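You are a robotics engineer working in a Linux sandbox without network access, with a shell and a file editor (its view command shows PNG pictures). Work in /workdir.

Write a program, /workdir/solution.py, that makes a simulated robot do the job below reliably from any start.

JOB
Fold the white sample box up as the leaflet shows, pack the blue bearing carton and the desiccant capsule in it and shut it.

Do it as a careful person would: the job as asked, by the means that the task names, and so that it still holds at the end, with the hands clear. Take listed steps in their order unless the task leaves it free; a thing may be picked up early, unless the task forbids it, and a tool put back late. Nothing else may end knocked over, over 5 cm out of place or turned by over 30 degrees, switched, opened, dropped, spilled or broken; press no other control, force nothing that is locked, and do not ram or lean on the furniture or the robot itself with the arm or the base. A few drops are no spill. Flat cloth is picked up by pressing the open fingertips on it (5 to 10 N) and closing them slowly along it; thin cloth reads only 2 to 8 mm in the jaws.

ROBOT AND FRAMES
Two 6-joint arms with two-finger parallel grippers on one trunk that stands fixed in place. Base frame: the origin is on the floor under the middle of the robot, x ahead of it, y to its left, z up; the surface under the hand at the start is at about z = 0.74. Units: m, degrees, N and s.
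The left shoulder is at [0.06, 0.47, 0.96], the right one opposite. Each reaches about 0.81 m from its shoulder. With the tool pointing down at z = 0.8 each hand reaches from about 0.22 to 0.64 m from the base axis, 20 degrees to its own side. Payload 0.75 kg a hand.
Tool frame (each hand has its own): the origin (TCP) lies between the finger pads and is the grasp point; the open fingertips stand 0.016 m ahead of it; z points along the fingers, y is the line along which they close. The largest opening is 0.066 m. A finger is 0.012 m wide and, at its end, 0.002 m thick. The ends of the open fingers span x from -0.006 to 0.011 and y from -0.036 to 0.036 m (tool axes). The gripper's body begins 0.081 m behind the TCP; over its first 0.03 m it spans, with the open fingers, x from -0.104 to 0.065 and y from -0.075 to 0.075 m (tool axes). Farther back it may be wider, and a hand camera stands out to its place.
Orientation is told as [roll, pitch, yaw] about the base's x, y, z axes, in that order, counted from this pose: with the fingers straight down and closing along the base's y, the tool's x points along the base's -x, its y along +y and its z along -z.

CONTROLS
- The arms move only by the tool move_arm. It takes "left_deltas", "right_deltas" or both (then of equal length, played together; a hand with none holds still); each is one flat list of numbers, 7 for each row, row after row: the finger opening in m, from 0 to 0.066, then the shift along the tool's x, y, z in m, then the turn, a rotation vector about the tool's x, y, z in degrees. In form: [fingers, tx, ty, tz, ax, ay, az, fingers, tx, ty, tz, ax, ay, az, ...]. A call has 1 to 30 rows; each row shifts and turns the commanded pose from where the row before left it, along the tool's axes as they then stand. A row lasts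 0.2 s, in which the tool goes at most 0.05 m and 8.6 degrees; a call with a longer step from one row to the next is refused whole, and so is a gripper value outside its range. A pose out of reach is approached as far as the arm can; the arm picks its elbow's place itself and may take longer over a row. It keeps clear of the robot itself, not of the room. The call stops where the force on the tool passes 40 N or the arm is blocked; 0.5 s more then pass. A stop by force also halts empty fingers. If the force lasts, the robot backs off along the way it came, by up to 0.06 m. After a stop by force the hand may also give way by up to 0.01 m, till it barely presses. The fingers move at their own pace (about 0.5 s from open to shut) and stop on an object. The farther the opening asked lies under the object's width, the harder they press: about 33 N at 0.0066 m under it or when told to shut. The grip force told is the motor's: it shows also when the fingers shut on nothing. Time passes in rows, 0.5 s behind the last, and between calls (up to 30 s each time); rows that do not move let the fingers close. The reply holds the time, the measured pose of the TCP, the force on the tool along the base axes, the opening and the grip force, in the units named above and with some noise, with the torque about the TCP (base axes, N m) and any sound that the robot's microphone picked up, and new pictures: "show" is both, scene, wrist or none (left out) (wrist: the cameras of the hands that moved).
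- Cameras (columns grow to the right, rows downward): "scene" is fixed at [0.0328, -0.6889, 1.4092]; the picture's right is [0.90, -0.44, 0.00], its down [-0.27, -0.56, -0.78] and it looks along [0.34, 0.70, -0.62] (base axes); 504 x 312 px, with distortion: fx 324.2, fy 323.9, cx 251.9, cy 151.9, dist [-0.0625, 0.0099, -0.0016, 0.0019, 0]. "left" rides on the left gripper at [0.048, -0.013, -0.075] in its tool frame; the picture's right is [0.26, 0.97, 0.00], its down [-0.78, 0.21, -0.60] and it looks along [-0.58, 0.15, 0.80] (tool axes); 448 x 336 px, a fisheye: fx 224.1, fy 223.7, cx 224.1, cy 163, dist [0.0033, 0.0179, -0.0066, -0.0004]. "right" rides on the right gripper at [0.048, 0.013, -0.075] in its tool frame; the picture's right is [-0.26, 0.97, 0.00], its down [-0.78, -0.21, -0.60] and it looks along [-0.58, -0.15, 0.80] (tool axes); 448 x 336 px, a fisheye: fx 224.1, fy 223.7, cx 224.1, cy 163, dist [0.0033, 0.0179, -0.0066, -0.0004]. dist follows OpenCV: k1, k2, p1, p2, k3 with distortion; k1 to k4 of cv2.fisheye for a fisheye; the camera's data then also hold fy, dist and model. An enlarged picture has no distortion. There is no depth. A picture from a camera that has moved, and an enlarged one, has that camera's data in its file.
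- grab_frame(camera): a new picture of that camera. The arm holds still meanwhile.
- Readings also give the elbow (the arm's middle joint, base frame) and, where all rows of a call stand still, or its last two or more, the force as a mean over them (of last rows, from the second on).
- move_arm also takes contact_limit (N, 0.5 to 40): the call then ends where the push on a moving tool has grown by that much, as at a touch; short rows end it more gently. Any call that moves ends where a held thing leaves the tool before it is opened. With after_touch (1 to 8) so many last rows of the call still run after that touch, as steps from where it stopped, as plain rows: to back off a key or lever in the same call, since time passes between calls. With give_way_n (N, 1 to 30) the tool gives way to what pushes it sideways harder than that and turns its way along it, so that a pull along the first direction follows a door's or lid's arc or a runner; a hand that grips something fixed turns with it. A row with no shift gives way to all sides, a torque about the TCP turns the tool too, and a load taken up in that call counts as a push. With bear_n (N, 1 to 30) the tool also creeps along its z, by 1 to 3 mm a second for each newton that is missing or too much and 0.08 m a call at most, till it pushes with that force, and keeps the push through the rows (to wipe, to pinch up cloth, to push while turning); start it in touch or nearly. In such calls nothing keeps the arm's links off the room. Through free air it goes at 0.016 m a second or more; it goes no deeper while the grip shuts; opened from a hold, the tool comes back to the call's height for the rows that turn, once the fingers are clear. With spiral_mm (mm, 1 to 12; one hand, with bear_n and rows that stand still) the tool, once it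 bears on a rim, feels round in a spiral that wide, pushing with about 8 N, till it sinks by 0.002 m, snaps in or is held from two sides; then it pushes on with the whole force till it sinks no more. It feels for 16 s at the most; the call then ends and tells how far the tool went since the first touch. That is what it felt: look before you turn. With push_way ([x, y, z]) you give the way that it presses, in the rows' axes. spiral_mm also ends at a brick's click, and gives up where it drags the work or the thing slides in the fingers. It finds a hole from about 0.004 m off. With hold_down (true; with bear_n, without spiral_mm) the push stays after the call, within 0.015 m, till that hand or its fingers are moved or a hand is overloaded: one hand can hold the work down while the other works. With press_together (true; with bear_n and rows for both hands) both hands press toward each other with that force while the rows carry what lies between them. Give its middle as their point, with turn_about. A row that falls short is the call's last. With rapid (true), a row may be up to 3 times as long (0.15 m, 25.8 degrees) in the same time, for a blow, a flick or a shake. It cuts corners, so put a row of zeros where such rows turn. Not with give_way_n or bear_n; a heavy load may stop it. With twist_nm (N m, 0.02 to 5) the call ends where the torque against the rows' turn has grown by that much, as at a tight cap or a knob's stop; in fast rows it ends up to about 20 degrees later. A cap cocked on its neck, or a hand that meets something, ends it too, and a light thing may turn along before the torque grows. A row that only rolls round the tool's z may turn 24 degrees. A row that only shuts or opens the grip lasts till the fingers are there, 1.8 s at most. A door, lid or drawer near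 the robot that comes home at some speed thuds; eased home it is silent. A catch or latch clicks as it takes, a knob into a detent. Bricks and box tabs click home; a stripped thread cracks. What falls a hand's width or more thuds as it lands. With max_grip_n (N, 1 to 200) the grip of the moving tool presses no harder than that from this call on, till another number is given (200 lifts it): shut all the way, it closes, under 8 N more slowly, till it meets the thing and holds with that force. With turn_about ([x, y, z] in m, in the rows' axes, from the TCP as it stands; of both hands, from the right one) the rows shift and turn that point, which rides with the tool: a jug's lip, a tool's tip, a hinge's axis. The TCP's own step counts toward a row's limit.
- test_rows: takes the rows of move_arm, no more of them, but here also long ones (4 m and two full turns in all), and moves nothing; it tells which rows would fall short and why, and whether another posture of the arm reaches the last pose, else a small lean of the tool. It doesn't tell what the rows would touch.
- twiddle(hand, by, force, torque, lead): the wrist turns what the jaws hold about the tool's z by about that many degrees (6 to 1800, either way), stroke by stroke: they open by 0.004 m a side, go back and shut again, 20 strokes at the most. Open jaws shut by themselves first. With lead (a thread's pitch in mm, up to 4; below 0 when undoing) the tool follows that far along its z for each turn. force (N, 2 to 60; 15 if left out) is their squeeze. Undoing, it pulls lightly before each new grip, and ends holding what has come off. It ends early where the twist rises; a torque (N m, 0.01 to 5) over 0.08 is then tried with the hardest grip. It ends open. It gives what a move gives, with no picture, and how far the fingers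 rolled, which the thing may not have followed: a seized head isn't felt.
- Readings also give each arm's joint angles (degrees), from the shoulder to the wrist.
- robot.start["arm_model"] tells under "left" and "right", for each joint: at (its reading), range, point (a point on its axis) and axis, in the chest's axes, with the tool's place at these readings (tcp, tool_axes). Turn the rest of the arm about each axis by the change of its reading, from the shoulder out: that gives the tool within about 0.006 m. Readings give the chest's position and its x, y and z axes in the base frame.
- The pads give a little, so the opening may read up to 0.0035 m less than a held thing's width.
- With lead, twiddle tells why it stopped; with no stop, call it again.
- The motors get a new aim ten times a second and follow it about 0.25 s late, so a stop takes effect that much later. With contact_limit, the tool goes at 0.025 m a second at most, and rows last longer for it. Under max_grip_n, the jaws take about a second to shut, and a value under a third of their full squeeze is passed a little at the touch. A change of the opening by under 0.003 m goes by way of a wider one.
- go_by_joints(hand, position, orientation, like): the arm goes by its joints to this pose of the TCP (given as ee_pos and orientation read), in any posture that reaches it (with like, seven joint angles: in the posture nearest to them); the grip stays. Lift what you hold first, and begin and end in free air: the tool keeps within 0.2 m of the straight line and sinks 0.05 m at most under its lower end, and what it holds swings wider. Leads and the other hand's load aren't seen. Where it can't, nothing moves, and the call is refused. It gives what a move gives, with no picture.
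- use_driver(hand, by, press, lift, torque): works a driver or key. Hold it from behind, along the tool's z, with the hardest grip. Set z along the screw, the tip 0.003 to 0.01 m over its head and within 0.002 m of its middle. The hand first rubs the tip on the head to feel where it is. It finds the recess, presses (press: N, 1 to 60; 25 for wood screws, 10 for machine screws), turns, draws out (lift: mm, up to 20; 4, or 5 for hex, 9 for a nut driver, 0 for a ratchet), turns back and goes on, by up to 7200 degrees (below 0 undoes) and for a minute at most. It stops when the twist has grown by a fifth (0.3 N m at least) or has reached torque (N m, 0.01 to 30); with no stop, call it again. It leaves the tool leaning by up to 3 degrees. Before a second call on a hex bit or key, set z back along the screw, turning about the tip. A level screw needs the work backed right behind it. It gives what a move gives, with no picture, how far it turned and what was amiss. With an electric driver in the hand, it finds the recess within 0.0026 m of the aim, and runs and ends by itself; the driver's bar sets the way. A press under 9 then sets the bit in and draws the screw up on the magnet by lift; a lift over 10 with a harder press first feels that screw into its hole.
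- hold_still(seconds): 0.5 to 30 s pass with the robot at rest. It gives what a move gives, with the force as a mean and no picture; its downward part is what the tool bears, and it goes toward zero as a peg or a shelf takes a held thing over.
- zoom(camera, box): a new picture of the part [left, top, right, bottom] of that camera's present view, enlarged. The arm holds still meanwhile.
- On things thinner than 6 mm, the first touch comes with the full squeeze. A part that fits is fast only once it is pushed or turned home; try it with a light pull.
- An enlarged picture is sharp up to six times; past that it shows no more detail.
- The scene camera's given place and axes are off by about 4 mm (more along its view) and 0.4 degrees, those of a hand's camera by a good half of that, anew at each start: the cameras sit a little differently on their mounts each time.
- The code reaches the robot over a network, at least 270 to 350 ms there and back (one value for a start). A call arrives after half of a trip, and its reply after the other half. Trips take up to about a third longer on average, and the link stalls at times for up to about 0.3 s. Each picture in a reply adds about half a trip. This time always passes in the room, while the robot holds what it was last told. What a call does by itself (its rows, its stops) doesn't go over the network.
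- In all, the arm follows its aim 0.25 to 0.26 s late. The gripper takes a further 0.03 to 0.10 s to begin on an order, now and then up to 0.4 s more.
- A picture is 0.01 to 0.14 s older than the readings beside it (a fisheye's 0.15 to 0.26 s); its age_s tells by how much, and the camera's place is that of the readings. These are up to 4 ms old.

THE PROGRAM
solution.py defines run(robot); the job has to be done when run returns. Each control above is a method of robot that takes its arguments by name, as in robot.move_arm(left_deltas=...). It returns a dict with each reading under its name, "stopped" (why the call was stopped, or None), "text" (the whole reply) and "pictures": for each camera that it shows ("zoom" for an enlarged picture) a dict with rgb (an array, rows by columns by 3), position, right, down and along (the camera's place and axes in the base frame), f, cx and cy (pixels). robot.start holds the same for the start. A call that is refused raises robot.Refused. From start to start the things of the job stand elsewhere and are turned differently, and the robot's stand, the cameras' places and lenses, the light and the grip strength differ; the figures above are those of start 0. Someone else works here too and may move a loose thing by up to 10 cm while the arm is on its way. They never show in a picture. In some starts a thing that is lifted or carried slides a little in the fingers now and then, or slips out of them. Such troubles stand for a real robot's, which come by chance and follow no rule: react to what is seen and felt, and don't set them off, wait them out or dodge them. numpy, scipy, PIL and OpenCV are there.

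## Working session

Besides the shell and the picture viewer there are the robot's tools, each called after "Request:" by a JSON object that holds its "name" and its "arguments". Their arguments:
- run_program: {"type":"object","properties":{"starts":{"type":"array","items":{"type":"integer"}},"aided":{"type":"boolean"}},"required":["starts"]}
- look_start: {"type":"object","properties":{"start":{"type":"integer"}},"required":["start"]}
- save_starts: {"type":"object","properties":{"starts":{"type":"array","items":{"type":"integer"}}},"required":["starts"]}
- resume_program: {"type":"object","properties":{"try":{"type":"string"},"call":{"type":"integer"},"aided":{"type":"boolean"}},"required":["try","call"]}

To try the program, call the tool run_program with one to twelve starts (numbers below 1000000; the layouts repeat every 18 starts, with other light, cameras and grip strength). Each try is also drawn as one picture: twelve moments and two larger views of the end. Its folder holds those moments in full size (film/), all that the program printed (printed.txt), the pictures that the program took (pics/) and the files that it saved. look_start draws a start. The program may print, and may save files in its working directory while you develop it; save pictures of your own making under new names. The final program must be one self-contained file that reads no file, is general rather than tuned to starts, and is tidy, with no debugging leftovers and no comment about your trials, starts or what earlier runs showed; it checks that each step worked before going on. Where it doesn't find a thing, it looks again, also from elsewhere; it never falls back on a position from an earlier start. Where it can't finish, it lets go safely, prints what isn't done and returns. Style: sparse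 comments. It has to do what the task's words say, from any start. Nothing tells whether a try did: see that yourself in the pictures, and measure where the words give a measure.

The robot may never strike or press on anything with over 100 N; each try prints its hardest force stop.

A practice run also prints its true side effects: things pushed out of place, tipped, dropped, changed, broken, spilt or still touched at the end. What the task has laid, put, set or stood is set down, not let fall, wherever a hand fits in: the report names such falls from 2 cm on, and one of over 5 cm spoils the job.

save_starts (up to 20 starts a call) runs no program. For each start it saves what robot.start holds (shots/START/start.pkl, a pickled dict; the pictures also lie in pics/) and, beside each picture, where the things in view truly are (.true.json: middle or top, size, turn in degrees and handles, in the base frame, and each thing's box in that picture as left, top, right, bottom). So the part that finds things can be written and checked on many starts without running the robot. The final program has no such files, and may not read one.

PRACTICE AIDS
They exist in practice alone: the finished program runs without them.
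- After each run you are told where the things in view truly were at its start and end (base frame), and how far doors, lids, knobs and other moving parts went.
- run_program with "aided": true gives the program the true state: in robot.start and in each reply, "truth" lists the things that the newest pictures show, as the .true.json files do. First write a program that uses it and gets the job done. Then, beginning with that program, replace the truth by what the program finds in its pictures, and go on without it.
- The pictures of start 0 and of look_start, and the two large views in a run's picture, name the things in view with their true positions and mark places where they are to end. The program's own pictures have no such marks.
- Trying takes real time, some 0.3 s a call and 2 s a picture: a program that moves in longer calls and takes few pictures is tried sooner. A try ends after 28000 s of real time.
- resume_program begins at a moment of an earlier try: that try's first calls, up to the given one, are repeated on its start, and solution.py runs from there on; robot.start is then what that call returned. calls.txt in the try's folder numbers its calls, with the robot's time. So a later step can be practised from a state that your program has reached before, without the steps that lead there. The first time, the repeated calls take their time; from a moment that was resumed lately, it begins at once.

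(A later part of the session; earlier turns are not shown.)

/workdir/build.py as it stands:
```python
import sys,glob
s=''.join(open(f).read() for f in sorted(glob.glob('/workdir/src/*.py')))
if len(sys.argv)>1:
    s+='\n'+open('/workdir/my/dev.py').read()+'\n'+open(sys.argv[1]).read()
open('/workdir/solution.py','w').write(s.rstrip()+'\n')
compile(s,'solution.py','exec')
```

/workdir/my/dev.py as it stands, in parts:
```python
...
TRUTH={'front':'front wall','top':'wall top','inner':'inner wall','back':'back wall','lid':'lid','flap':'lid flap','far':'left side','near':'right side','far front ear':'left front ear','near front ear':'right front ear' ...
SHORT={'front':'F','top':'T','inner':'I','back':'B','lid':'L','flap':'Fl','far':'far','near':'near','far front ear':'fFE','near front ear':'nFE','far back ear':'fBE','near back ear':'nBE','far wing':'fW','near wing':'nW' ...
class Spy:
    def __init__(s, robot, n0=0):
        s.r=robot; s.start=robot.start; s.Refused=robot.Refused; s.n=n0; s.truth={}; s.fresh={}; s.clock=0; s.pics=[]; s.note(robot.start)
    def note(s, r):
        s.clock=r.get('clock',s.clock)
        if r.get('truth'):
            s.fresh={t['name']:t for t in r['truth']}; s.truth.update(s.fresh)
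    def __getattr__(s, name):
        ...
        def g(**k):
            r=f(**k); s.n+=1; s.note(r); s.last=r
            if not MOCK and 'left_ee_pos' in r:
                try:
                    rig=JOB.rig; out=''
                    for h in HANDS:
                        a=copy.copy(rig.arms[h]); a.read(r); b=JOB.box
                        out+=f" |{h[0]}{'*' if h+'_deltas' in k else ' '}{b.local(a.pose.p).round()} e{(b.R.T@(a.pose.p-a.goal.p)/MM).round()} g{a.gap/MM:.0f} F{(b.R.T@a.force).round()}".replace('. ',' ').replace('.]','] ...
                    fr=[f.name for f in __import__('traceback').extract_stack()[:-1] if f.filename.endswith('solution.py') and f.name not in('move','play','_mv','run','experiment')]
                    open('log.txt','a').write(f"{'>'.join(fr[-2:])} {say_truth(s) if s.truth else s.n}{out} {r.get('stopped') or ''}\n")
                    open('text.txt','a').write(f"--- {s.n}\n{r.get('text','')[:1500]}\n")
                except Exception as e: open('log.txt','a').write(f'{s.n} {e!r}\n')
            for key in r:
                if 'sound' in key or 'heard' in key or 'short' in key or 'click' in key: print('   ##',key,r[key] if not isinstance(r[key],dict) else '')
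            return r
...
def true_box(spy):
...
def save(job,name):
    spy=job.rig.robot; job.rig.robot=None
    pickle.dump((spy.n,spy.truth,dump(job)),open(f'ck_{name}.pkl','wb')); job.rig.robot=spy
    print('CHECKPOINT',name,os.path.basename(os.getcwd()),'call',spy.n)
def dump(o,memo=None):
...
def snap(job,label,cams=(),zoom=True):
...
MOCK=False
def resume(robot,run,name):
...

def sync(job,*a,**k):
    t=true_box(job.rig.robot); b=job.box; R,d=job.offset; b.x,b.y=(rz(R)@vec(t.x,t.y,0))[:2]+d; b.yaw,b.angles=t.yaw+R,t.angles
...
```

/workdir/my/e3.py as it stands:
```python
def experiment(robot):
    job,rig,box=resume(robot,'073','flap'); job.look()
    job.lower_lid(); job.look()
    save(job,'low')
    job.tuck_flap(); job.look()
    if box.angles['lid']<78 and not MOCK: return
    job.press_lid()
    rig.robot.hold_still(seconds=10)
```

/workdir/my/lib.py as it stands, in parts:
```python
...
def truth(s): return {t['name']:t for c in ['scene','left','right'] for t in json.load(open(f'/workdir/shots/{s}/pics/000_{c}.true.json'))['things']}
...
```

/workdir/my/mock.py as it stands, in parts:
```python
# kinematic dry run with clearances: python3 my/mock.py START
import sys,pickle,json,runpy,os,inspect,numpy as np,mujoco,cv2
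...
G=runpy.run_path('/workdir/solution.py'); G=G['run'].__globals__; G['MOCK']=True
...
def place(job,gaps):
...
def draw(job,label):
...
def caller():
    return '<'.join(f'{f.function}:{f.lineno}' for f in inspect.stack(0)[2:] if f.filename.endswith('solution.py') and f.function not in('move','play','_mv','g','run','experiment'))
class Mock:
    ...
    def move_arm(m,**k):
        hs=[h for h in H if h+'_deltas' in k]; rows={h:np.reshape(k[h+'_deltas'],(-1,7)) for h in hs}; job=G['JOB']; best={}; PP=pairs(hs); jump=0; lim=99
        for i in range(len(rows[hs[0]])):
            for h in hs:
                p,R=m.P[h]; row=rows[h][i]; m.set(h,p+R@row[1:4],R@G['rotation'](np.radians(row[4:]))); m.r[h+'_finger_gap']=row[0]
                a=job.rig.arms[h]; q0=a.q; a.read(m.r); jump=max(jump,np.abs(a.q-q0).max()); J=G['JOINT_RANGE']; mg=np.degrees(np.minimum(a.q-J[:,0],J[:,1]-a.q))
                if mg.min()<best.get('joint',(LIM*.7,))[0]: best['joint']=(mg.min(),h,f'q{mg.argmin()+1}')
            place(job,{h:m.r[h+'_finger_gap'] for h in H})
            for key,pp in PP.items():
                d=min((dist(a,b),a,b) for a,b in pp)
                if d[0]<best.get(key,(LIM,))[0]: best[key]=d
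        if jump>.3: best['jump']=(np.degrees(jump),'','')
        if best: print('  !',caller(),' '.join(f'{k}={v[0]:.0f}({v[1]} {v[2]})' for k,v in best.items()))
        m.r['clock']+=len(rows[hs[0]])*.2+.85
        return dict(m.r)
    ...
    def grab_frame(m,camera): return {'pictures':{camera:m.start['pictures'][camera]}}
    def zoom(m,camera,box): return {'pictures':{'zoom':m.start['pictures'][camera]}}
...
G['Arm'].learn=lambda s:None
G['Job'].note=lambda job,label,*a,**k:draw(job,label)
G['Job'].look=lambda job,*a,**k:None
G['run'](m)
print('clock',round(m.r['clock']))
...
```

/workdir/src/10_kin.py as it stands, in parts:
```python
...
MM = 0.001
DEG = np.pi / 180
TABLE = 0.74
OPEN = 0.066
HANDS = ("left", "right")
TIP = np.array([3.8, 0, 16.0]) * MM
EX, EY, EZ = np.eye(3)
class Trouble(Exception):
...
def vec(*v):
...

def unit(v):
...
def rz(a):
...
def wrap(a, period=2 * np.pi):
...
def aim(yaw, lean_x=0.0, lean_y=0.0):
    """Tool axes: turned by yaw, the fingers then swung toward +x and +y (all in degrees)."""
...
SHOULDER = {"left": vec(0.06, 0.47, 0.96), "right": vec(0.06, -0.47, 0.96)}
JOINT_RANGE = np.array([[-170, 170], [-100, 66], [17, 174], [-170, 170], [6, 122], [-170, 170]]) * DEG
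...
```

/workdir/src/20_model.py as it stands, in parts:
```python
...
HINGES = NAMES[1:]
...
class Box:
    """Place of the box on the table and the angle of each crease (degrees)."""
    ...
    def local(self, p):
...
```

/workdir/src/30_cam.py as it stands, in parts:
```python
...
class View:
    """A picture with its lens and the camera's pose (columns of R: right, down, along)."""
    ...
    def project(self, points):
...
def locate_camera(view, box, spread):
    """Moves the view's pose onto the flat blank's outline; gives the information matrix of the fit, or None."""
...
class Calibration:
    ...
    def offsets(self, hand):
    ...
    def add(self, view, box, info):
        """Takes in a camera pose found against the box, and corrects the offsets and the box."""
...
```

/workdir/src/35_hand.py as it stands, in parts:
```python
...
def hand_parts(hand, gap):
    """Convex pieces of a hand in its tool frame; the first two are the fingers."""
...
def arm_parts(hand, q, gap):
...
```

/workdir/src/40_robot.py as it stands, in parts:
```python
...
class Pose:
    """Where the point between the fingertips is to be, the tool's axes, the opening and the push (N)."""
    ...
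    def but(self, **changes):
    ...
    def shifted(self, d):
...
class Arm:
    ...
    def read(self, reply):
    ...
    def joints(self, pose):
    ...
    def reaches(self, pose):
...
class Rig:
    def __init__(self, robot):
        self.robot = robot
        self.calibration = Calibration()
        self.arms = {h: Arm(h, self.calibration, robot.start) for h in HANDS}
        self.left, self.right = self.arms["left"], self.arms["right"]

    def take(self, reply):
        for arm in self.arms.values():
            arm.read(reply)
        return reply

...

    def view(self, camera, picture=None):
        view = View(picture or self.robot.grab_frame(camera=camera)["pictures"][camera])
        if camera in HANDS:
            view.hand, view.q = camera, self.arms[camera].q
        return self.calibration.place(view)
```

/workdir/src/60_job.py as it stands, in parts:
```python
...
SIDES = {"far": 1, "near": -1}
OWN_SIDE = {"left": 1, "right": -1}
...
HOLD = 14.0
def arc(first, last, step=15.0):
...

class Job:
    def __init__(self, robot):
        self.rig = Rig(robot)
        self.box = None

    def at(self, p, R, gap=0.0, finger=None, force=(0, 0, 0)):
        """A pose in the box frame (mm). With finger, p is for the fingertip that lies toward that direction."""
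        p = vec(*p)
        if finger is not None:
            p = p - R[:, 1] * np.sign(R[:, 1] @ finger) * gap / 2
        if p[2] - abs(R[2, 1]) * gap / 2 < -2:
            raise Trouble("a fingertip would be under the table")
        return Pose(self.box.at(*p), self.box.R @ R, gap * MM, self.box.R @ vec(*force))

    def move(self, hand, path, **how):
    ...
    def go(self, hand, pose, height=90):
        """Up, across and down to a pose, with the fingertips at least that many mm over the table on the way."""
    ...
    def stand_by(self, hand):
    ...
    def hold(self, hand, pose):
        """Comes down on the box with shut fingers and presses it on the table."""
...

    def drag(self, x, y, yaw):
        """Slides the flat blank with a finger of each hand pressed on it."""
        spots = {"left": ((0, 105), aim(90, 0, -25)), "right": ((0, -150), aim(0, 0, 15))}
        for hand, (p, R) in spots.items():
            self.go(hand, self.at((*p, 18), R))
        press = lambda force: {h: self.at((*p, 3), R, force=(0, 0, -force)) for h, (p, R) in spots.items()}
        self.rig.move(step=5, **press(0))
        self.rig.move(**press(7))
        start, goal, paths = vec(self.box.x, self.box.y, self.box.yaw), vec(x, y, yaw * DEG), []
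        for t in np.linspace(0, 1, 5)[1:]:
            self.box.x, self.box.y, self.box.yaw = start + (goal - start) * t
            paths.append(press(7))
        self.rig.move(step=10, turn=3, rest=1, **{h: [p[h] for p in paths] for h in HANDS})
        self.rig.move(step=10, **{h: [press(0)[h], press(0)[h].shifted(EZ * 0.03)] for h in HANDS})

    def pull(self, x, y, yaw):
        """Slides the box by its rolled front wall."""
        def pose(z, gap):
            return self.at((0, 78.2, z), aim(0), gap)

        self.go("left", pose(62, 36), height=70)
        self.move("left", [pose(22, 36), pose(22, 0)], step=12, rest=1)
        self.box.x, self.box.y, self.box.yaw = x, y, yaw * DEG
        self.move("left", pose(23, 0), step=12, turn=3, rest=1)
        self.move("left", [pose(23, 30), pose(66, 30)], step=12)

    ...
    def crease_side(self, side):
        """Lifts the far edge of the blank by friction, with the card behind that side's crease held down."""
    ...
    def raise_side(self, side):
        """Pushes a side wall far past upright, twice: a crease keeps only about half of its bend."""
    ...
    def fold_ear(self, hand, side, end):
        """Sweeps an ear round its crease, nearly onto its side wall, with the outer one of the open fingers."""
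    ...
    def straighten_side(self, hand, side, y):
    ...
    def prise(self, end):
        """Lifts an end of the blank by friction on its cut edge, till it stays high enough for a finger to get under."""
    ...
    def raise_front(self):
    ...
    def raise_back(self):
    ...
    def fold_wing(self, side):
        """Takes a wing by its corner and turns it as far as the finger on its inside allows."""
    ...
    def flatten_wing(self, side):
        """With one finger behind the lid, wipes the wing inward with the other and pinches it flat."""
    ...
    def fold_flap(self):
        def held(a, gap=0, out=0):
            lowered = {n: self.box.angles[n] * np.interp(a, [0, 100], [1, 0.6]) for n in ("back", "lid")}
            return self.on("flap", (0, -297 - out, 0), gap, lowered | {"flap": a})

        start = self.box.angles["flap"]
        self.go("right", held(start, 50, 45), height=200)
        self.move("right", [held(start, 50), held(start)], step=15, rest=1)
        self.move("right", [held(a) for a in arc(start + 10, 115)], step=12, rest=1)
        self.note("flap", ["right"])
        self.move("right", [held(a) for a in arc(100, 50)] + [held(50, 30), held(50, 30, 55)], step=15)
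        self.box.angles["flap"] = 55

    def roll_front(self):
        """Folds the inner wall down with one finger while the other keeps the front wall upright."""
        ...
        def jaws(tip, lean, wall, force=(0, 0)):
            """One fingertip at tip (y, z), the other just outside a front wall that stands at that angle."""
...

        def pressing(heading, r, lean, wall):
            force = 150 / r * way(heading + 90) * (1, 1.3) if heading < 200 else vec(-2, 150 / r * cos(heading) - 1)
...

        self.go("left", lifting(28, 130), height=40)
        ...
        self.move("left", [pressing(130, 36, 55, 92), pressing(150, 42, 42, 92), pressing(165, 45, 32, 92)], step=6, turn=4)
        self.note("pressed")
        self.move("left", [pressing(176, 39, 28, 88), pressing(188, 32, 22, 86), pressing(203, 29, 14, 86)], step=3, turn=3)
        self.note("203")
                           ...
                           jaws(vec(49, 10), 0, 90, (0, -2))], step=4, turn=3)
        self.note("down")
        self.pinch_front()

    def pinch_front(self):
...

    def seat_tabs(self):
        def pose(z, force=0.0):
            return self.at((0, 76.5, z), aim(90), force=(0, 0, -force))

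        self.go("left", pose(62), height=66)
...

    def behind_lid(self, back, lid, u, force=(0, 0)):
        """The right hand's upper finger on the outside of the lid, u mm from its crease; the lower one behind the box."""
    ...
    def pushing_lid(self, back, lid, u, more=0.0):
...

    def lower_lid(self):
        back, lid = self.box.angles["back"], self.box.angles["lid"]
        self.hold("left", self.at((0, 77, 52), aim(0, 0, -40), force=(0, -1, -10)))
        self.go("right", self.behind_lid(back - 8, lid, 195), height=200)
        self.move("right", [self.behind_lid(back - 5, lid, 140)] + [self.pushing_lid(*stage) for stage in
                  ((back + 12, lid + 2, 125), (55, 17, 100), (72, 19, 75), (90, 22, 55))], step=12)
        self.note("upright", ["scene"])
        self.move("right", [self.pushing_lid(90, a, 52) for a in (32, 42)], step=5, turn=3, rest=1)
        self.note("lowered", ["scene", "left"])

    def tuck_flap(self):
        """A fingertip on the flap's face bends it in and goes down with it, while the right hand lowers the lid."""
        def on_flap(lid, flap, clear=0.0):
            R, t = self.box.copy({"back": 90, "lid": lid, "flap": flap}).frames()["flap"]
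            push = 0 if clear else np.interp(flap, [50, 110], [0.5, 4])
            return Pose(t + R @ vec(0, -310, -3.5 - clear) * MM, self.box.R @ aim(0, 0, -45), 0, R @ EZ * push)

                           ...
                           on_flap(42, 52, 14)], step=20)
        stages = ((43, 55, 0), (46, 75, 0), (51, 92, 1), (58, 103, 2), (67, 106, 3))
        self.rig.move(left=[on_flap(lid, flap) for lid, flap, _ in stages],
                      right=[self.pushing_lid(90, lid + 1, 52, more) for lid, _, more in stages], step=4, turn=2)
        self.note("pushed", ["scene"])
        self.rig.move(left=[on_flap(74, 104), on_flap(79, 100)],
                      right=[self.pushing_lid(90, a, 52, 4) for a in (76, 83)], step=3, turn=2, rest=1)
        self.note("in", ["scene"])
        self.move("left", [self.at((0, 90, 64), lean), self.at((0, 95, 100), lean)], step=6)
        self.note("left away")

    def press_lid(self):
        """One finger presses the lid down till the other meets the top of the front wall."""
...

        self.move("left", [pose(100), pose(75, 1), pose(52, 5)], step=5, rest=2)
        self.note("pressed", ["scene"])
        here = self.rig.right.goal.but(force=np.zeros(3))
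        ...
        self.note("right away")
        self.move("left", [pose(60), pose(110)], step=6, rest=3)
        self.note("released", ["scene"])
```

View /workdir/my/m.png

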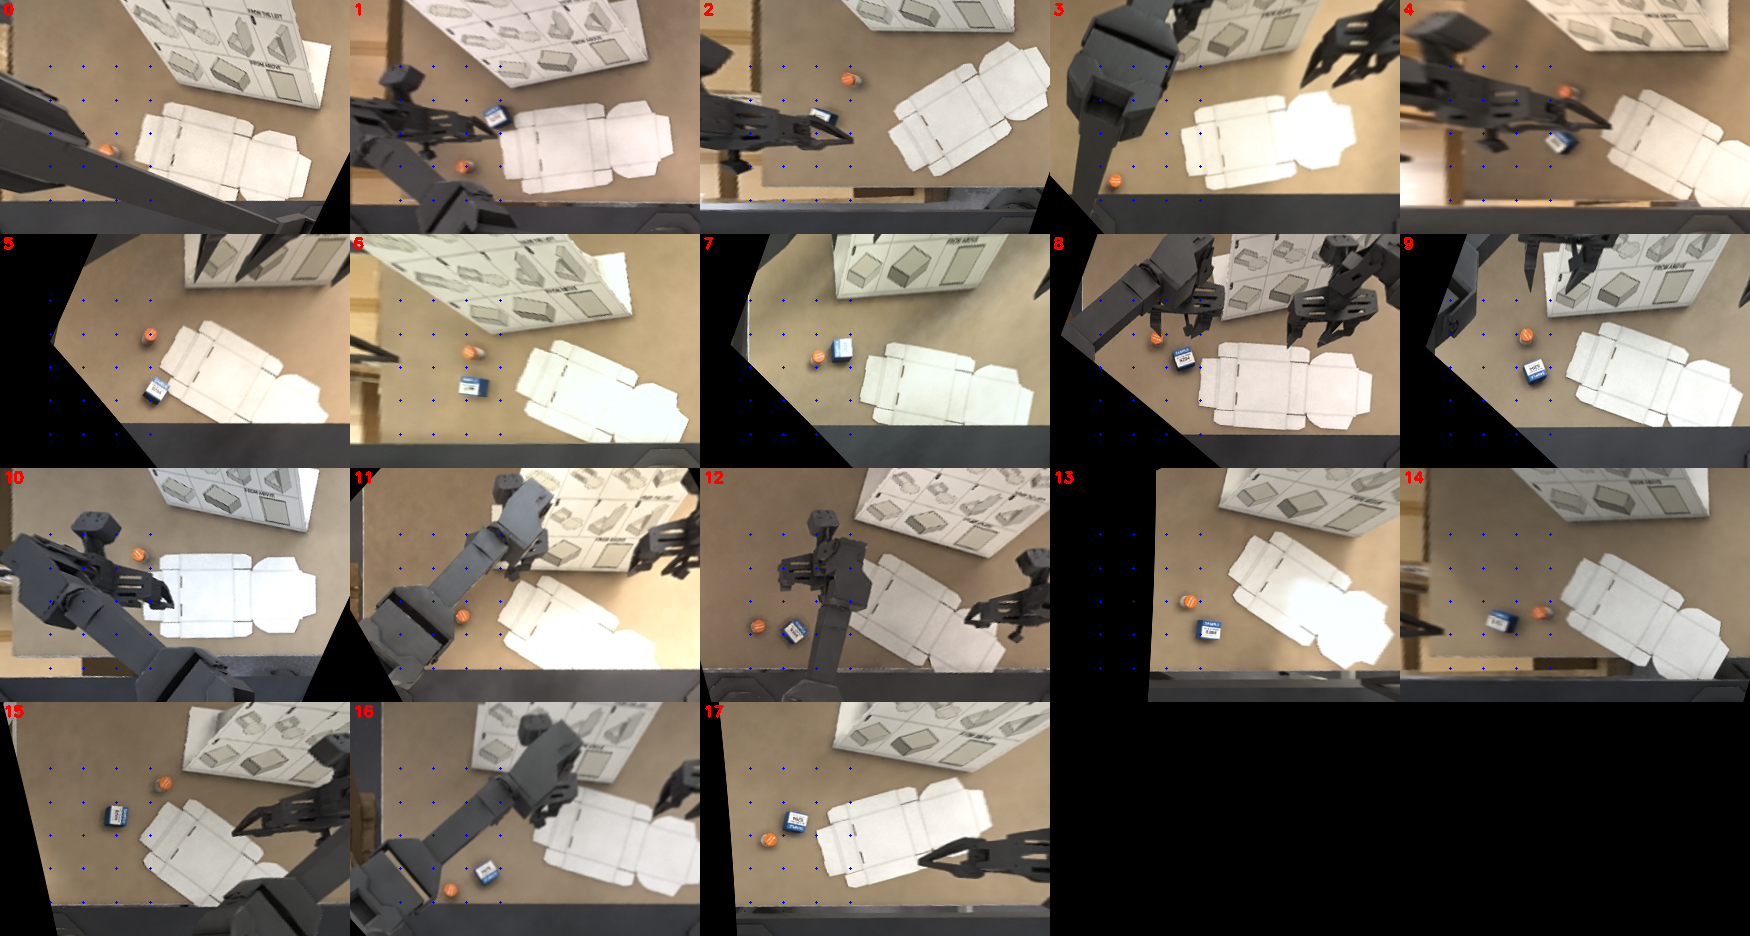

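```bash
cd /workdir && cp -r src my/src_076 && python3 - <<'E'
s=open('src/60_job.py').read()

# ---- general part
a=s.index('class Job:'); b=s.index('    def at(self')
s=s[:a]+'''class Folder:
    """The moves that fold the box."""

    def __init__(self, robot):
        self.rig = Rig(robot)
        self.box = None

'''+s[b:]

a=s.index('    def drag(self'); b=s.index('    def pull(self')
s=s[:a]+'''    def drag(self, x, y, yaw):
        """Slides the blank with a finger of each hand pressed on it."""
        def fingers(z, force=0.0):
            left, right = self.box.at(0, 140, z), self.box.at(0, -105 if self.box.x > 0.33 else -60, z)
            out = (left - SHOULDER["left"])[:2]
            lean = unit(out) * np.interp(np.linalg.norm(out), [0.55, 0.75], [18, 48])
            return {"left": Pose(left, aim(90, *lean), 0, -EZ * force), "right": Pose(right, aim(0, 0, 15), 0, -EZ * force)}

        for hand, pose in fingers(18).items():
            self.go(hand, pose)
        self.rig.move(step=5, **fingers(3))
        self.rig.move(**fingers(3, 7))
        start, goal, path = vec(self.box.x, self.box.y, self.box.yaw), vec(x, y, yaw * DEG), []
        for t in np.linspace(0, 1, 5)[1:]:
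            self.box.x, self.box.y, self.box.yaw = start + (goal - start) * t
            path.append(fingers(3, 7))
        self.rig.move(step=7, turn=3, rest=1, **{h: [p[h] for p in path] for h in HANDS})
        self.rig.move(step=10, **{h: [fingers(3)[h], fingers(33)[h]] for h in HANDS})

'''+s[b:]

a=s.index('    def lower_lid'); b=s.index('    def tuck_flap')
s=s[:a]+'''    def lower_lid(self):
        back, lid = self.box.angles["back"], self.box.angles["lid"]
        self.hold("left", self.at((0, 77, 52), aim(0, 0, -40), force=(0, -1, -10)))
        self.go("right", self.behind_lid(back - 8, lid, 195), height=200)
        rising = [self.pushing_lid(back + (90 - back) * t, lid + max(22 - lid, 0) * t, u)
                  for t, u in ((0.18, 125), (0.5, 100), (0.74, 75), (1, 55))]
        self.move("right", [self.behind_lid(back - 5, lid, 140)] + rising, step=12)
        self.move("right", [self.pushing_lid(90, a, 52) for a in arc(max(lid, 22), 42, 10)], step=5, turn=3, rest=1)
        self.box.angles.update(back=90, lid=42)

'''+s[b:]
s=s.replace("np.interp(flap, [50, 110], [0.5, 4])","np.interp(flap, [50, 110], [0.5, 3])")
s=s.replace("(58, 103, 2), (67, 106, 3))","(58, 101, 2), (67, 103, 3))").replace("[on_flap(74, 104), on_flap(79, 100)]","[on_flap(74, 101), on_flap(79, 98)]")
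s=s.replace('''        self.move("left", [self.at((0, 90, 64), lean), self.at((0, 95, 100), lean)], step=6)
''','''        self.move("left", [self.at((0, 90, 64), lean), self.at((0, 95, 100), lean)], step=6)
        self.box.angles.update(lid=88, flap=90)
''')
s=s.replace('''        self.note("down")
        self.pinch_front()
''','''        self.note("down")
''')
s=s.replace('''    def seat_tabs(self):
        def pose(z, force=0.0):
            return self.at((0, 76.5, z), aim(90), force=(0, 0, -force))
''','''    def seat_tabs(self, x=0):
        def pose(z, force=0.0):
            return self.at((x, 76.5, z), aim(90), force=(0, 0, -force))
''')
s=s.replace('''self.note("pressed", ["scene"])''','self.note("pressed")').replace('''self.note("released", ["scene"])''','self.note("released")').replace('''self.note("pushed", ["scene"])''','self.note("pushed")').replace('''self.note("in", ["scene"])''','self.note("in")').replace('''self.note("flap", ["right"])''','self.note("flap")')
s=s.replace('''        self.move("left", [pose(60), pose(110)], step=6, rest=3)''','''        self.move("left", [pose(60), pose(110)], step=6)''')
open('src/60_job.py','w').write(s)

s=open('src/40_robot.py').read()
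s=s.replace('''        self.left, self.right = self.arms["left"], self.arms["right"]

    def take(self, reply):
''','''        self.left, self.right = self.arms["left"], self.arms["right"]
        self.clicks = 0

    def take(self, reply):
        self.clicks += str(reply.get("heard")).count("click")
''')
a=s.index('    def view(self')
s=s[:a]+'''    def view(self, camera, window=None):
        """A new picture, or an enlarged part of it, with its camera where the calibration puts it."""
        if window is None:
            view = View(self.robot.grab_frame(camera=camera)["pictures"][camera])
        else:
            view = View(self.robot.zoom(camera=camera, box=[int(v) for v in window])["pictures"]["zoom"])
        if camera in HANDS:
            view.hand, view.q = camera, self.arms[camera].q
        view.arms = [part for h, arm in self.arms.items()
                     for part in arm_parts(h, arm.q + self.calibration.offsets(h), arm.gap)]
        return self.calibration.place(view)

'''
open('src/40_robot.py','w').write(s)

open('src/70_plan.py','w').write('''

# ---------------------------------------------------------------- the job, step by step

WORK_Y = -0.073
PLACES = {"carton": -38, "capsule": 17}
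GRIP_LEAN, GRIP_HEIGHT = 28, 8


class Unfinished(Exception):
    pass


class Job(Folder):
    def __init__(self, robot):
        super().__init__(robot)
        self.scene = View(robot.start["pictures"]["scene"])
        self.items = {}

    # ------------------------------------------------------------ seeing

    def scene_view(self):
        corners = np.array([self.box.at(x, y, z) for x in (-150, 150) for y in (-340, 200) for z in (0, 110)])
        pixels = self.scene.project(corners)
        return self.rig.view("scene", np.clip(np.r_[pixels.min(0), pixels.max(0)], 0, np.tile(self.scene.size - 1, 2)))

    def viewpoint(self, hand):
        if hand == "left":
            return self.at((-85, 85, 160), aim(0, -20, -18), 66)
        raised = self.box.angles["back"] + self.box.angles["lid"] > 15
        return self.at((-85, -200, 250) if raised else (-85, -120, 160), aim(0, -20, 18), 66)

    def look(self, *hinges):
        """Finds the box anew, and the angles of these creases; a hand that holds it stays where it is."""
        for hand, arm in self.rig.arms.items():
            if not arm.goal.force.any():
                pose = self.viewpoint(hand)
                if np.linalg.norm(pose.p - arm.goal.p) > 0.02:
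                    self.go(hand, pose, height=(pose.p[2] - TABLE) / MM)
        views = [self.scene_view(), self.rig.view("left"), self.rig.view("right")]
        self.box = track(self.box, views, hinges)

    def survey(self):
        """Looks at the flat blank from several sides to learn where the cameras and the fingers truly are."""
        rig = self.rig
        for hand in HANDS:
            self.stand_by(hand)
        calibration = rig.calibration
        calibration.sightings, calibration.tips = [], []
        self.box = find_blank([rig.view("scene")])

        def sight(view, spread):
            info = locate_camera(view, self.box, spread)
            misfit = None if info is None else calibration.add(view, self.box, info)
            self.note(f"sight {misfit}")

        sight(self.scene_view(), 2)
        for hand in ("right", "left"):
            s = OWN_SIDE[hand]
            for k, (x, y, z, yaw, lean_x, lean_y) in enumerate(SURVEY):
                p = vec((self.box.x + 0.35) / 2 + x * MM, self.box.y / 2 + s * y * MM, TABLE + z * MM)
                pose = Pose(p, aim(-s * yaw, lean_x, -s * lean_y), OPEN)
                if rig.arms[hand].reaches(pose):
                    rig.move(free=True, rest=1, **{hand: pose})
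                    sight(rig.view(hand), 2 if k else 8)
            self.stand_by(hand)
        self.surveyed()

    # ------------------------------------------------------------ trying till it holds

    def let_go(self, hand):
        """Takes the push off a hand and draws it back along its fingers."""
        arm = self.rig.arms[hand]
        here = arm.pose
        here.gap = min(OPEN, here.gap + 0.015) if here.gap > 0.001 else 0
        if here.p[2] < TABLE + 0.25:
            back = here.shifted(-here.R[:, 2] * 0.045 + EZ * 0.005)
            self.move(hand, [here, back, back.shifted(EZ * 0.03)], step=12)

    def release(self, hand):
        here = self.rig.arms[hand].goal
        if here.force.any():
            here = here.but(force=np.zeros(3))
            self.move(hand, [here, here.shifted(EZ * 0.02)], step=8)

    def back_off(self):
        for _ in range(3):
            try:
                for hand in HANDS:
                    self.let_go(hand)
                return
            except Trouble:
                pass

    def achieve(self, what, done, act, check, tries=4, enough=None):
        """Acts and checks, again and again till the step is done."""
        for _ in range(tries):
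            if done():
                return
            try:
                act()
            except Trouble as trouble:
                print(f"trying to {what}: {trouble}")
                self.back_off()
            check()
            self.note("after " + what)
        if not (enough or done)():
            raise Unfinished(what)

    def bend(self, what, hinges, least, act, enough=None, tries=4, also=()):
        def reached(angle):
            return lambda: sum(self.box.angles[h] for h in hinges) >= angle

        self.achieve(what, reached(least), act, lambda: self.look(*hinges, *also), tries, reached(enough or least))

    def bring(self, x, yaw=0, within=6):
        """Gets the box to where the hands have room for the next step."""
        def near(times):
            return lambda: (abs(self.box.x - x) < within * times * MM and abs(self.box.y - WORK_Y) < 12 * times * MM
                            and abs(self.box.yaw / DEG - yaw) < 3.5 * times)

        def slide():
            for hand in HANDS:
                self.release(hand)
            (self.pull if self.box.angles["inner"] > 80 else self.drag)(x, WORK_Y, yaw)

        self.achieve("slide the box into place", near(1), slide, self.look, 5, near(2))

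    # ------------------------------------------------------------ the carton and the capsule

    def grip(self, x, y, z, yaw, gap):
        return Pose((x, y, TABLE + z * MM), rz(yaw * DEG) @ aim(90, 0, -GRIP_LEAN), gap * MM)

    def grip_yaw(self, name):
        """The turn of the jaws that suits the thing, the arm's reach and the other thing."""
        x, y, yaw = self.items[name]
        turns = np.arange(-60, 41, 10.0) if name == "capsule" else wrap(yaw / DEG, 90) + vec(-90, 0, 90)

        def cost(turn):
            pose = self.grip(x, y, GRIP_HEIGHT, turn, 66)
            q = self.rig.left.joints(pose)
            margin = np.minimum(q - JOINT_RANGE[:, 0], JOINT_RANGE[:, 1] - q).min() / DEG
            room = min([np.linalg.norm(pose.p[:2] + s * 0.04 * pose.R[:2, 1] - other[:2]) / MM
                        for n, other in self.items.items() if n != name for s in (1, -1)] + [55])
            return abs(turn + 5) + 20 * max(0, 8 - margin) + 5 * (55 - room)

        return min(turns, key=cost)

    def pick(self, name):
        """Homes in on the thing from above, looking again till it stays put; gives the turn of the jaws."""
        width = ITEM_WIDTH[name]
        for _ in range(5):
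            aimed, turn = self.items[name], self.grip_yaw(name)
            self.go("left", self.grip(*aimed[:2], 62, turn, 66), height=100)
            seen = locate_item(name, self.rig.view("left"), aimed)
            if seen is None:
                raise Trouble(f"the {name} is not where it was")
            self.items[name] = seen
            if np.linalg.norm((seen - aimed)[:2]) < 0.006 and abs(self.grip_yaw(name) - turn) < 12:
                break
        else:
            raise Trouble(f"the {name} does not stay put")
        turn, gap = self.grip_yaw(name), min(66, width + 20)
        self.move("left", [self.grip(*seen[:2], z, turn, gap) for z in (40, GRIP_HEIGHT)], step=8, rest=1)
        self.move("left", self.grip(*seen[:2], GRIP_HEIGHT, turn, 0), rest=2)
        self.check_hold(name)
        return turn

    def check_hold(self, name):
        if abs(self.rig.left.gap / MM - ITEM_WIDTH[name] + 1) > 5:
            raise Trouble(f"the {name} is not square in the fingers")

    def carry(self, name, x, y, floor, yaw, over):
        turn = self.pick(name)
        start, z = self.items[name][:2], GRIP_HEIGHT + floor
        self.move("left", [self.grip(*start, GRIP_HEIGHT + over, turn, 0), self.grip(x, y, GRIP_HEIGHT + over, yaw, 0),
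                           self.grip(x, y, z + 12, yaw, 0)], step=15, turn=5, carrying=True)
        self.check_hold(name)
        self.move("left", self.grip(x, y, z - 1, yaw, 0), step=4, rest=2, carrying=True)
        gap = ITEM_WIDTH[name] + 11
        self.move("left", [self.grip(x, y, z, yaw, gap)] * 3 + [self.grip(x, y, 70, yaw, gap)], step=10)
        self.items[name] = vec(x, y, yaw * DEG)

    def find_items(self):
        """Looks the table over for both things, from more places if need be."""
        self.items, self.table_views = {}, [self.rig.view("scene")]
        for x, y, lean in ((0.3, 0.17, -10), (0.3, 0.02, -20), (0.3, 0.3, 0), (0.22, 0.17, 0)):
            self.go("left", Pose((x, y, TABLE + 0.21), aim(0, -12, lean), OPEN), height=180)
            self.table_views.insert(0, self.rig.view("left"))
            for name in PLACES:
                seen = spot_item(name, self.table_views)
                if seen is not None:
                    self.items[name] = seen
            if len(self.items) == len(PLACES):
                return
        raise Unfinished("find the " + " and the ".join(n for n in PLACES if n not in self.items))

    def in_the_way(self, p):
        return p[1] < 0.165 or (abs(p[0] - 0.345) < 0.072 and p[1] < 0.3)

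    def park(self, name):
        others = [p[:2] for n, p in self.items.items() if n != name]
        spots = [vec(x, y) for y in np.arange(0.19, 0.36, 0.02) for x in np.arange(0.25, 0.54, 0.01)]
        spots = [p for p in spots if not any(self.in_the_way(p + d) for d in ((0.012, -0.012), (-0.012, -0.012)))
                 and all(np.linalg.norm(p - other) > 0.085 for other in others)]
        spots.sort(key=lambda p: np.linalg.norm((p - (0.43, 0.19)) * (1, 2)))
        spot = next((p for p in spots if bare_table(p, self.table_views, self.items[name])), None)
        if spot is None:
            raise Unfinished(f"find room for the {name}")
        self.carry(name, *spot, 0, 0, 32)

    def clear_table(self):
        self.stand_by("right")
        self.find_items()
        for name in sorted(PLACES, key=lambda n: -self.items[n][1]):
            self.achieve(f"move the {name} aside", lambda: not self.in_the_way(self.items[name]),
                         lambda: self.park(name), self.find_items)

    def packed(self, name):
        x, y, _ = self.box.local(vec(*self.items[name][:2], TABLE))
        reach = ITEM_WIDTH[name] / 2
        return abs(x) + reach < 62 and -78 < y - reach and y + reach < 52

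    def pack(self):
        def put(name):
            self.carry(name, *self.box.at(0, PLACES[name], 0)[:2], 2.8, self.box.yaw / DEG, 62)

        def check():
            self.look()
            self.find_items()

        self.find_items()
        for name in PLACES:
            self.achieve(f"pack the {name}", lambda: self.packed(name), lambda: put(name), check)

    # ------------------------------------------------------------ the leaflet's steps

    def sides_up(self):
        for side in ("near", "far"):
            self.bend(f"crease the {side} side", [side], 8, lambda: (self.bring(0.345), self.crease_side(side)), tries=6)
        for side, x in (("far", 0.338), ("near", 0.372)):
            self.bend(f"raise the {side} side", [side], 82, lambda: (self.bring(x), self.raise_side(side)), 76)

    def hold_floor(self, hand):
        spot, R = ((0, -45, 3), aim(0, 0, 30)) if hand == "right" else ((0, 20, 3), aim(90, 0, -20))
        if not self.rig.arms[hand].goal.force.any():
            self.hold(hand, self.at(spot, R, force=(0, 0, -HOLD)))

    def ears_in(self, end):
        hand, holder = HANDS if end == "front" else HANDS[::-1]
        self.release(hand)
        for side in SIDES:
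            self.bend(f"fold the {side} {end} ear", [f"{side} {end} ear"], 78,
                      lambda: (self.hold_floor(holder), self.fold_ear(hand, side, end)), 70, also=[side] * (end == "front"))

    def front_up(self):
        for side in ("near", "far"):
            self.bend(f"straighten the {side} side", [side], 83,
                      lambda: (self.hold_floor("right"), self.straighten_side("left", side, 35)), 76, 2)
        self.bend("lift the front edge", ["front", "top", "inner"], 14,
                  lambda: (self.hold_floor("right"), self.prise("front")), tries=6)
        self.bend("raise the front wall", ["front"], 33,
                  lambda: (self.hold_floor("right"), self.raise_front()), also=["top", "inner"])

    def front_rolled(self):
        def seated():
            angles = self.box.angles
            return self.rig.clicks >= 2 and angles["front"] > 84 and abs(angles["top"] + angles["inner"] - 180) < 10

        def roll():
            self.hold_floor("right")
            if self.box.angles["front"] < 80:
                self.roll_front()
            else:
                self.go("left", self.at((0, 68, 66), aim(0), 34), height=70)
            self.pinch_front()
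            self.seat_tabs()

        self.rig.clicks = 0
        self.achieve("roll the front wall till its tabs click", seated, roll, lambda: self.look("front", "top", "inner"))

    def back_up(self):
        self.release("right")
        self.bend("lift the lid's edge", ["back", "lid"], 7, lambda: (self.hold_floor("left"), self.prise("back")), tries=6)
        self.bend("raise the back wall", ["back", "lid"], 30, lambda: (self.hold_floor("left"), self.raise_back()))

    def lid_folded(self):
        lid = ["back", "lid"]
        for side in SIDES:
            wing = [side + " wing"]
            self.bend(f"fold the {side} wing", wing, 50,
                      lambda: (self.bring(0.353), self.hold_floor("left"), self.fold_wing(side)), also=lid)
            self.bend(f"fold the {side} wing in", wing, 87,
                      lambda: (self.bring(0.353), self.hold_floor("left"), self.flatten_wing(side)), 84, also=lid)
        self.bend("fold the flap", ["flap"], 42, lambda: (self.hold_floor("left"), self.fold_flap()), also=lid)

    def shut(self):
        def flush():
            return self.box.angles["back"] > 82 and self.box.angles["back"] + self.box.angles["lid"] > 175

        def close():
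            self.lower_lid()
            self.tuck_flap()
            self.press_lid()

        self.achieve("shut the lid", flush, close, lambda: self.look("back", "lid", "flap"))

    def steps(self):
        return [
            ("survey", self.survey),
            ("clear", self.clear_table),
            ("place", lambda: (self.look(), self.bring(0.345), self.survey())),
            ("sides", self.sides_up),
            ("front ears", lambda: (self.bring(0.345), self.ears_in("front"))),
            ("front", self.front_up),
            ("rolled", self.front_rolled),
            ("back ears", lambda: (self.bring(0.353), self.ears_in("back"))),
            ("back", self.back_up),
            ("lid", self.lid_folded),
            ("packed", lambda: (self.release("left"), self.pack())),
            ("shut", self.shut),
        ]


SURVEY = [(-20, 50, 160, 0, 0, 20), (-50, 100, 130, 50, -10, 10), (-20, 30, 130, -30, 15, 25),
          (10, 20, 110, 60, -25, 25), (-20, 100, 140, 20, 22, -5), (-85, 100, 160, 0, -20, 18)]
ITEM_WIDTH = {"carton": 53, "capsule": 37}
''')

# ---- dev harness
s=open('my/dev.py').read()
a=s.index('def sync(job')
s=s[:a]+'''
USE_TRUTH={'box':True,'items':True}
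FULL={'carton':'blue bearing carton','capsule':'desiccant capsule'}
def truth_box(job):
    t=true_box(job.rig.robot); R,d=getattr(job,'offset',(0,vec(0,0)))
    return Box(*((rz(R)@vec(t.x,t.y,0))[:2]+d),t.yaw+R,t.angles)
def truth_item(job,name):
    t=job.rig.robot.truth.get(FULL[name])
    if t is None: return None
    R,d=getattr(job,'offset',(0,vec(0,0)))
    return vec(*((rz(R)@vec(*t['centre']))[:2]+d),t['yaw']*DEG+R)
def pack_view(v): return {k:x for k,x in vars(v).items() if k in 'rgb size focal centre model dist told_p told_R p R hand q arms'.split()}
def record(kind,views,**k):
    if MOCK or not SPY.truth: return
    n=len(glob.glob('look_*.pkl'))
    pickle.dump(dict(kind=kind,call=SPY.n,views=[pack_view(v) for v in views],truth=vars(truth_box(JOB)),fresh=list(SPY.seen),
        items={m:truth_item(JOB,m) for m in FULL},held={h:bool(a.goal.force.any()) for h,a in JOB.rig.arms.items()},**k),open(f'look_{n:03d}.pkl','wb'))
def log(t): open('log.txt','a').write(t+'\\n')
OWN={n:globals().get(n) for n in ('track','find_blank','locate_item','spot_item','bare_table')}
def track(box,views,hinges,*a,**k):
    record('track',views,prior=vars(box),hinges=hinges)
    if MOCK: return box
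    if USE_TRUTH['box']:
        t=truth_box(JOB); t.angles={n:(a if 'white sample box '+TRUTH[n] in SPY.seen else box.angles[n]) for n,a in t.angles.items()}
        return t
    r=OWN['track'](box,views,hinges,*a,**k); b=r[0] if isinstance(r,tuple) else r
    if b is None: log('^track None')
    else:
        t=truth_box(JOB) if SPY.truth else Box()
        if SPY.truth: log(f'^err {(b.x-t.x)/MM:.1f} {(b.y-t.y)/MM:.1f} {(b.yaw-t.yaw)/DEG:.1f} '+' '.join(f'{SHORT[n]}:{b.angles[n]-t.angles[n]:.0f}' for n in HINGES if abs(b.angles[n]-t.angles[n])>2.5))
        else: log(f'^seen {b.x:.3f} {b.y:.3f} {b.yaw/DEG:.1f} '+' '.join(f'{SHORT[n]}={b.angles[n]:.0f}' for n in HINGES if abs(b.angles[n])>2))
    return r
def find_blank(views,*a):
    record('blank',views)
    if MOCK and JOB.box: return JOB.box
    return true_box(SPY) if USE_TRUTH['box'] or MOCK else OWN['find_blank'](views,*a)
def locate_item(name,view,near,*a):
    record('locate',[view],name=name,near=near)
    if MOCK: return near
    r=truth_item(JOB,name) if USE_TRUTH['items'] else OWN['locate_item'](name,view,near,*a)
    log(f'^locate {name} {r} true {truth_item(JOB,name)}'); return r
def spot_item(name,views,*a):
    if name=='carton': record('spot',views)
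    if MOCK: return MOCK_ITEMS.get(name,truth_item(JOB,name))
    r=truth_item(JOB,name) if USE_TRUTH['items'] else OWN['spot_item'](name,views,*a)
    log(f'^spot {name} {r} true {truth_item(JOB,name)}'); return r
def bare_table(*a): return True if USE_TRUTH['items'] or MOCK else OWN['bare_table'](*a)
MOCK_ITEMS={}
def surveyed(job):
    if not SPY.truth or MOCK: return
    t=true_box(SPY); b=job.box; R=b.yaw-t.yaw; job.offset=(R,vec(b.x,b.y)-(rz(R)@vec(t.x,t.y,0))[:2])
    log(f'^offset {(b.x-t.x)/MM:.1f} {(b.y-t.y)/MM:.1f} {R/DEG:.1f} tips {len(job.rig.calibration.tips)}')
Job.surveyed=surveyed
def note(job,label,cams=None):
    if cams is not None: snap(job,label,[c for c in cams if c!='scene'],'scene' in cams)
    log(f'^{label}')
Folder.note=note
def whole(robot,run=None,after=None,until=None):
    global SPY,JOB
    if run: job=resume(robot,run,after)[0]
    else: SPY=Spy(robot); JOB=job=Job(SPY)
    steps=job.steps(); names=[n for n,_ in steps]
    for n,f in steps[names.index(after)+1 if run else 0:names.index(until)+1 if until else None]:
        f(); save(job,n)
    print('DONE')
'''
s=s.replace("s.fresh={t['name']:t for t in r['truth']}; s.truth.update(s.fresh)","s.fresh={t['name']:t for t in r['truth']}; s.truth.update(s.fresh); s.seen.update(s.fresh)")
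s=s.replace("s.truth={}; s.fresh={};","s.truth={}; s.fresh={}; s.seen={};")
s=s.replace("            r=f(**k); s.n+=1;","            if name=='move_arm': s.seen={}\n            r=f(**k); s.n+=1;")
s=s.replace("if not MOCK and 'left_ee_pos' in r:","if not MOCK and name=='move_arm' and JOB.box:")
s=s.replace("not in('move','play','_mv','run','experiment')","not in('move','play','_mv','run','experiment','<lambda>','achieve','bend','whole','g')")
s=s.replace("    print('CHECKPOINT',name,os.path.basename(os.getcwd()),'call',spy.n)","    open('log.txt','a').write(f'CHECKPOINT {name} call {spy.n}\\n')")
open('my/dev.py','w').write(s)
open('my/e4.py','w').write("def experiment(robot):\n    whole(robot)\n")

s=open('my/mock.py').read()
s=s.replace("G['Job'].note=lambda job,label,*a,**k:draw(job,label)\nG['Job'].look=lambda job,*a,**k:None\n",'''G['Folder'].note=lambda job,label,*a,**k:draw(job,label) if os.environ.get('DRAW') and any(label.startswith(w) for w in os.environ['DRAW'].split(',')) else None
def achieve(job,what,done,act,check,*a,**k):
    if done() : return
    act()
    if what.startswith('crease'): job.box.angles[what.split()[2]]=14
    if what.startswith('lift the front'): job.box.angles.update(top=10,inner=15)
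    if what.startswith('lift the lid'): job.box.angles.update(lid=14)
    if what.startswith('raise the back'): job.box.angles.update(back=27,lid=14)
    if what.startswith('move the') or what.startswith('pack'): G['MOCK_ITEMS'].update(job.items)
    check()
G['Job'].achieve=achieve
G['Job'].check_hold=lambda *a:None
''')
s=s.replace("not in('move','play','_mv','g','run','experiment'))","not in('move','play','_mv','g','run','experiment','<lambda>','achieve','bend','whole'))")
s=s.replace("if best: print(","if os.environ.get('NOBOX'): best.pop('box',0)\n        if best.get('jump',(99,))[0]<24: best.pop('jump')\n        if best: print(")
open('my/mock.py','w').write(s)
E
python3 build.py my/e4.py && LIM=8 LX=.4925 python3 my/mock.py 11
```

```text
  ! crease_side:735<sides_up:1248 leaflet=6(r:rail w:leaflet)
  ! crease_side:735<sides_up:1248 leaflet=6(r:rail w:leaflet)
  ! go:664<raise_side:758<sides_up:1250 hands=-3(l:f- r:lens)
  ! roll_front:926<roll:1281<front_rolled:1288 box=-6(l:root+ b:inner)
  ! roll_front:928<roll:1281<front_rolled:1288 box=-5(l:root+ b:inner)
  ! go:664<fold_ear:783<ears_in:1261 joint=5(right q5)
  ! fold_wing:863<lid_folded:1299 box=-4(r:root- b:flap)
  ! fold_wing:865<lid_folded:1299 box=-0(r:root- b:flap)
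  ! flatten_wing:880<lid_folded:1301 leaflet=6(r:bracket w:leaflet)
  ! flatten_wing:882<lid_folded:1301 box=2(r:root- b:flap)
  ! flatten_wing:884<lid_folded:1301 box=6(r:root- b:flap)
  ! fold_wing:863<lid_folded:1299 box=-6(r:root+ b:flap)
  ! fold_wing:865<lid_folded:1299 box=-3(r:root+ b:flap)
  ! flatten_wing:882<lid_folded:1301 box=2(r:root- b:flap)
  ! flatten_wing:884<lid_folded:1301 box=6(r:root- b:flap)
  ! carry:1184<put:1234<pack:1242 leaflet=3(l:rail w:leaflet)
  ! lower_lid:972<close:1310<shut:1314 box=-21(r:rail b:lid)
  ! lower_lid:973<close:1310<shut:1314 box=-21(r:rail b:lid)
DONE
clock 787
```

```bash
cd /workdir && python3 - <<'E'
s=open('src/70_plan.py').read()
s=s.replace("self.at((-85, 85, 160), aim(0, -20, -18), 66)","self.at((-85, 110, 160), aim(0, -20, -22), 66)")
a=s.index('    def carry(self'); b=s.index('    def find_items')
s=s[:a]+'''    def carry(self, name, route, floor, yaw):
        """Takes a thing along a route of (x, y, height in mm) and sets it down at the end of it."""
        turn = self.pick(name)
        (x, y, _), z = route[-1], GRIP_HEIGHT + floor
        start = self.items[name][:2]
        route = [(min(start[0], route[0][0]), max(start[1], route[0][1]), 27)] + route + [(x, y, floor + 12)]
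        self.move("left", [self.grip(*start, GRIP_HEIGHT + 27, turn, 0)] +
                  [self.grip(*p, GRIP_HEIGHT + h, yaw, 0) for *p, h in route], step=15, turn=5, carrying=True)
        self.check_hold(name)
        self.move("left", self.grip(x, y, z - 1, yaw, 0), step=4, rest=2, carrying=True)
        gap = ITEM_WIDTH[name] + 11
        self.move("left", [self.grip(x, y, z, yaw, gap)] * 3 + [self.grip(x, y, 70, yaw, gap)], step=10)
        self.items[name] = vec(x, y, yaw * DEG)

'''+s[b:]
s=s.replace("self.carry(name, *spot, 0, 0, 32)","self.carry(name, [(*spot, 27)], 0, 0)")
s=s.replace("            self.carry(name, *self.box.at(0, PLACES[name], 0)[:2], 2.8, self.box.yaw / DEG, 62)","""            route = [(*self.box.at(0, y, 0)[:2], h) for y, h in ((150, 27), (128, 62), (min(PLACES[name] + 40, 20), 62), (PLACES[name], 45))]
            self.carry(name, route, 2.8, self.box.yaw / DEG)""")
open('src/70_plan.py','w').write(s)
E
python3 build.py my/e4.py && for s in 2 4 13 15; do echo == $s; NOBOX=1 LIM=5 LX=.56 python3 my/mock.py $s; done
```

```text
== 2
  ! go:664<pick:1162<carry:1183<park:1221<clear_table:1227 leaflet=-0(l:f- w:leaflet)
  ! pick:1172<carry:1183<park:1221<clear_table:1227 leaflet=-20(l:f- w:leaflet)
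  ! pick:1173<carry:1183<park:1221<clear_table:1227 leaflet=-10(l:rail w:leaflet)
  ! carry:1187<park:1221<clear_table:1227 leaflet=-4(l:rail w:leaflet)
move:576 < move:654 < go:664 < look:1047 < <lambda>:1324 < whole:1519 < experiment:1523 < run:1433 Trouble('the left hand cannot reach [ 0.313 -0.17   0.9  ]')
clock 90
== 4
move:576 < move:654 < go:664 < look:1047 < <lambda>:1324 < whole:1519 < experiment:1523 < run:1433 Trouble('the left hand cannot reach [ 0.329 -0.06   0.91 ]')
clock 92
== 13
move:576 < move:654 < go:664 < look:1047 < <lambda>:1324 < whole:1519 < experiment:1523 < run:1433 Trouble('the left hand cannot reach [0.389 0.028 0.915]')
clock 92
== 15
  ! pick:1172<carry:1183<park:1221<clear_table:1227 leaflet=-9(l:f- w:leaflet)
  ! pick:1173<carry:1183<park:1221<clear_table:1227 leaflet=-7(l:rail w:leaflet)
  ! carry:1187<park:1221<clear_table:1227 leaflet=-1(l:rail w:leaflet)
DONE
clock 767
```

```bash
cd /workdir && python3 - <<'E'
s=open('src/70_plan.py').read()
a=s.index('    def viewpoint(self'); b=s.index('    def look(self')
s=s[:a]+'''    def viewpoint(self, hand):
        if hand == "left":
            return Pose((0.265, WORK_Y + 0.11, TABLE + 0.16), aim(0, -20, -22), OPEN)
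        raised = self.box.angles["back"] + self.box.angles["lid"] > 15
        return Pose((0.265, WORK_Y - 0.12 - 0.08 * raised, TABLE + 0.16 + 0.09 * raised), aim(0, -20, 18), OPEN)

'''+s[b:]
s=s.replace('''            for k, (x, y, z, yaw, lean_x, lean_y) in enumerate(SURVEY):
                p = vec((self.box.x + 0.35) / 2 + x * MM, self.box.y / 2 + s * y * MM, TABLE + z * MM)
                pose = Pose(p, aim(-s * yaw, lean_x, -s * lean_y), OPEN)
                if rig''','''            middle = vec((self.box.x + 0.35) / 2, self.box.y / 2, TABLE)
            poses = [Pose(middle + vec(x, s * y, z) * MM, aim(-s * yaw, lean_x, -s * lean_y), OPEN)
                     for x, y, z, yaw, lean_x, lean_y in SURVEY]
            for k, pose in enumerate(poses + [self.viewpoint(hand)]):
                if rig''')
s=s.replace(", (-85, 100, 160, 0, -20, 18)]","]")
open('src/70_plan.py','w').write(s)
E
python3 build.py my/e4.py && for s in 2 4 13 16; do echo == $s; NOBOX=1 LIM=5 LX=.66 python3 my/mock.py $s; done
```

```text
== 2
DONE
clock 785
== 4
  ! drag:689<slide:1134<bring:1136 joint=3(left q2)
  ! drag:690<slide:1134<bring:1136 joint=3(left q2)
DONE
clock 786
== 13
DONE
clock 786
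== 16
  ! go:664<pick:1163<carry:1184<put:1239<pack:1247 plate=5(l:f+ w:plate)
  ! pick:1173<carry:1184<put:1239<pack:1247 plate=-15(l:rail w:plate)
  ! pick:1174<carry:1184<put:1239<pack:1247 plate=-15(l:rail w:plate)
  ! carry:1188<put:1239<pack:1247 plate=-1(l:rail w:plate)
DONE
clock 761
```

```bash
cd /workdir && python3 - <<'E'
s=open('src/70_plan.py').read()
s=s.replace('''            return abs(turn + 5) + 20 * max(0, 8 - margin) + 5 * (55 - room)
''','''            corners = (np.vstack(hand_parts("left", OPEN)) - TIP) @ pose.R.T + pose.p
            headroom = np.maximum(corners[:, 0] - PLATE_EDGE, corners[:, 2] - PLATE_TOP).min() / MM
            return abs(turn + 5) + 20 * max(0, 8 - margin) + 5 * (55 - room) + 10 * max(0, 20 - headroom)
''')
s=s.replace("np.arange(-60, 41, 10.0)","np.arange(-90, 41, 10.0)")
open('src/70_plan.py','w').write(s)
s=open('src/10_kin.py').read()
s=s.replace("TABLE = 0.74\n","TABLE = 0.74\nPLATE_EDGE, PLATE_TOP = 0.18, 0.833\n")
open('src/10_kin.py','w').write(s)
E
python3 build.py my/e4.py && for s in 16 3; do echo == $s; NOBOX=1 LIM=8 LX=.66 python3 my/mock.py $s; done
```

```text
== 16
  ! go:665<fold_ear:784<ears_in:1269 joint=5(right q5)
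DONE
clock 762
== 3
  ! go:665<fold_ear:784<ears_in:1269 joint=5(right q5)
DONE
clock 743
```

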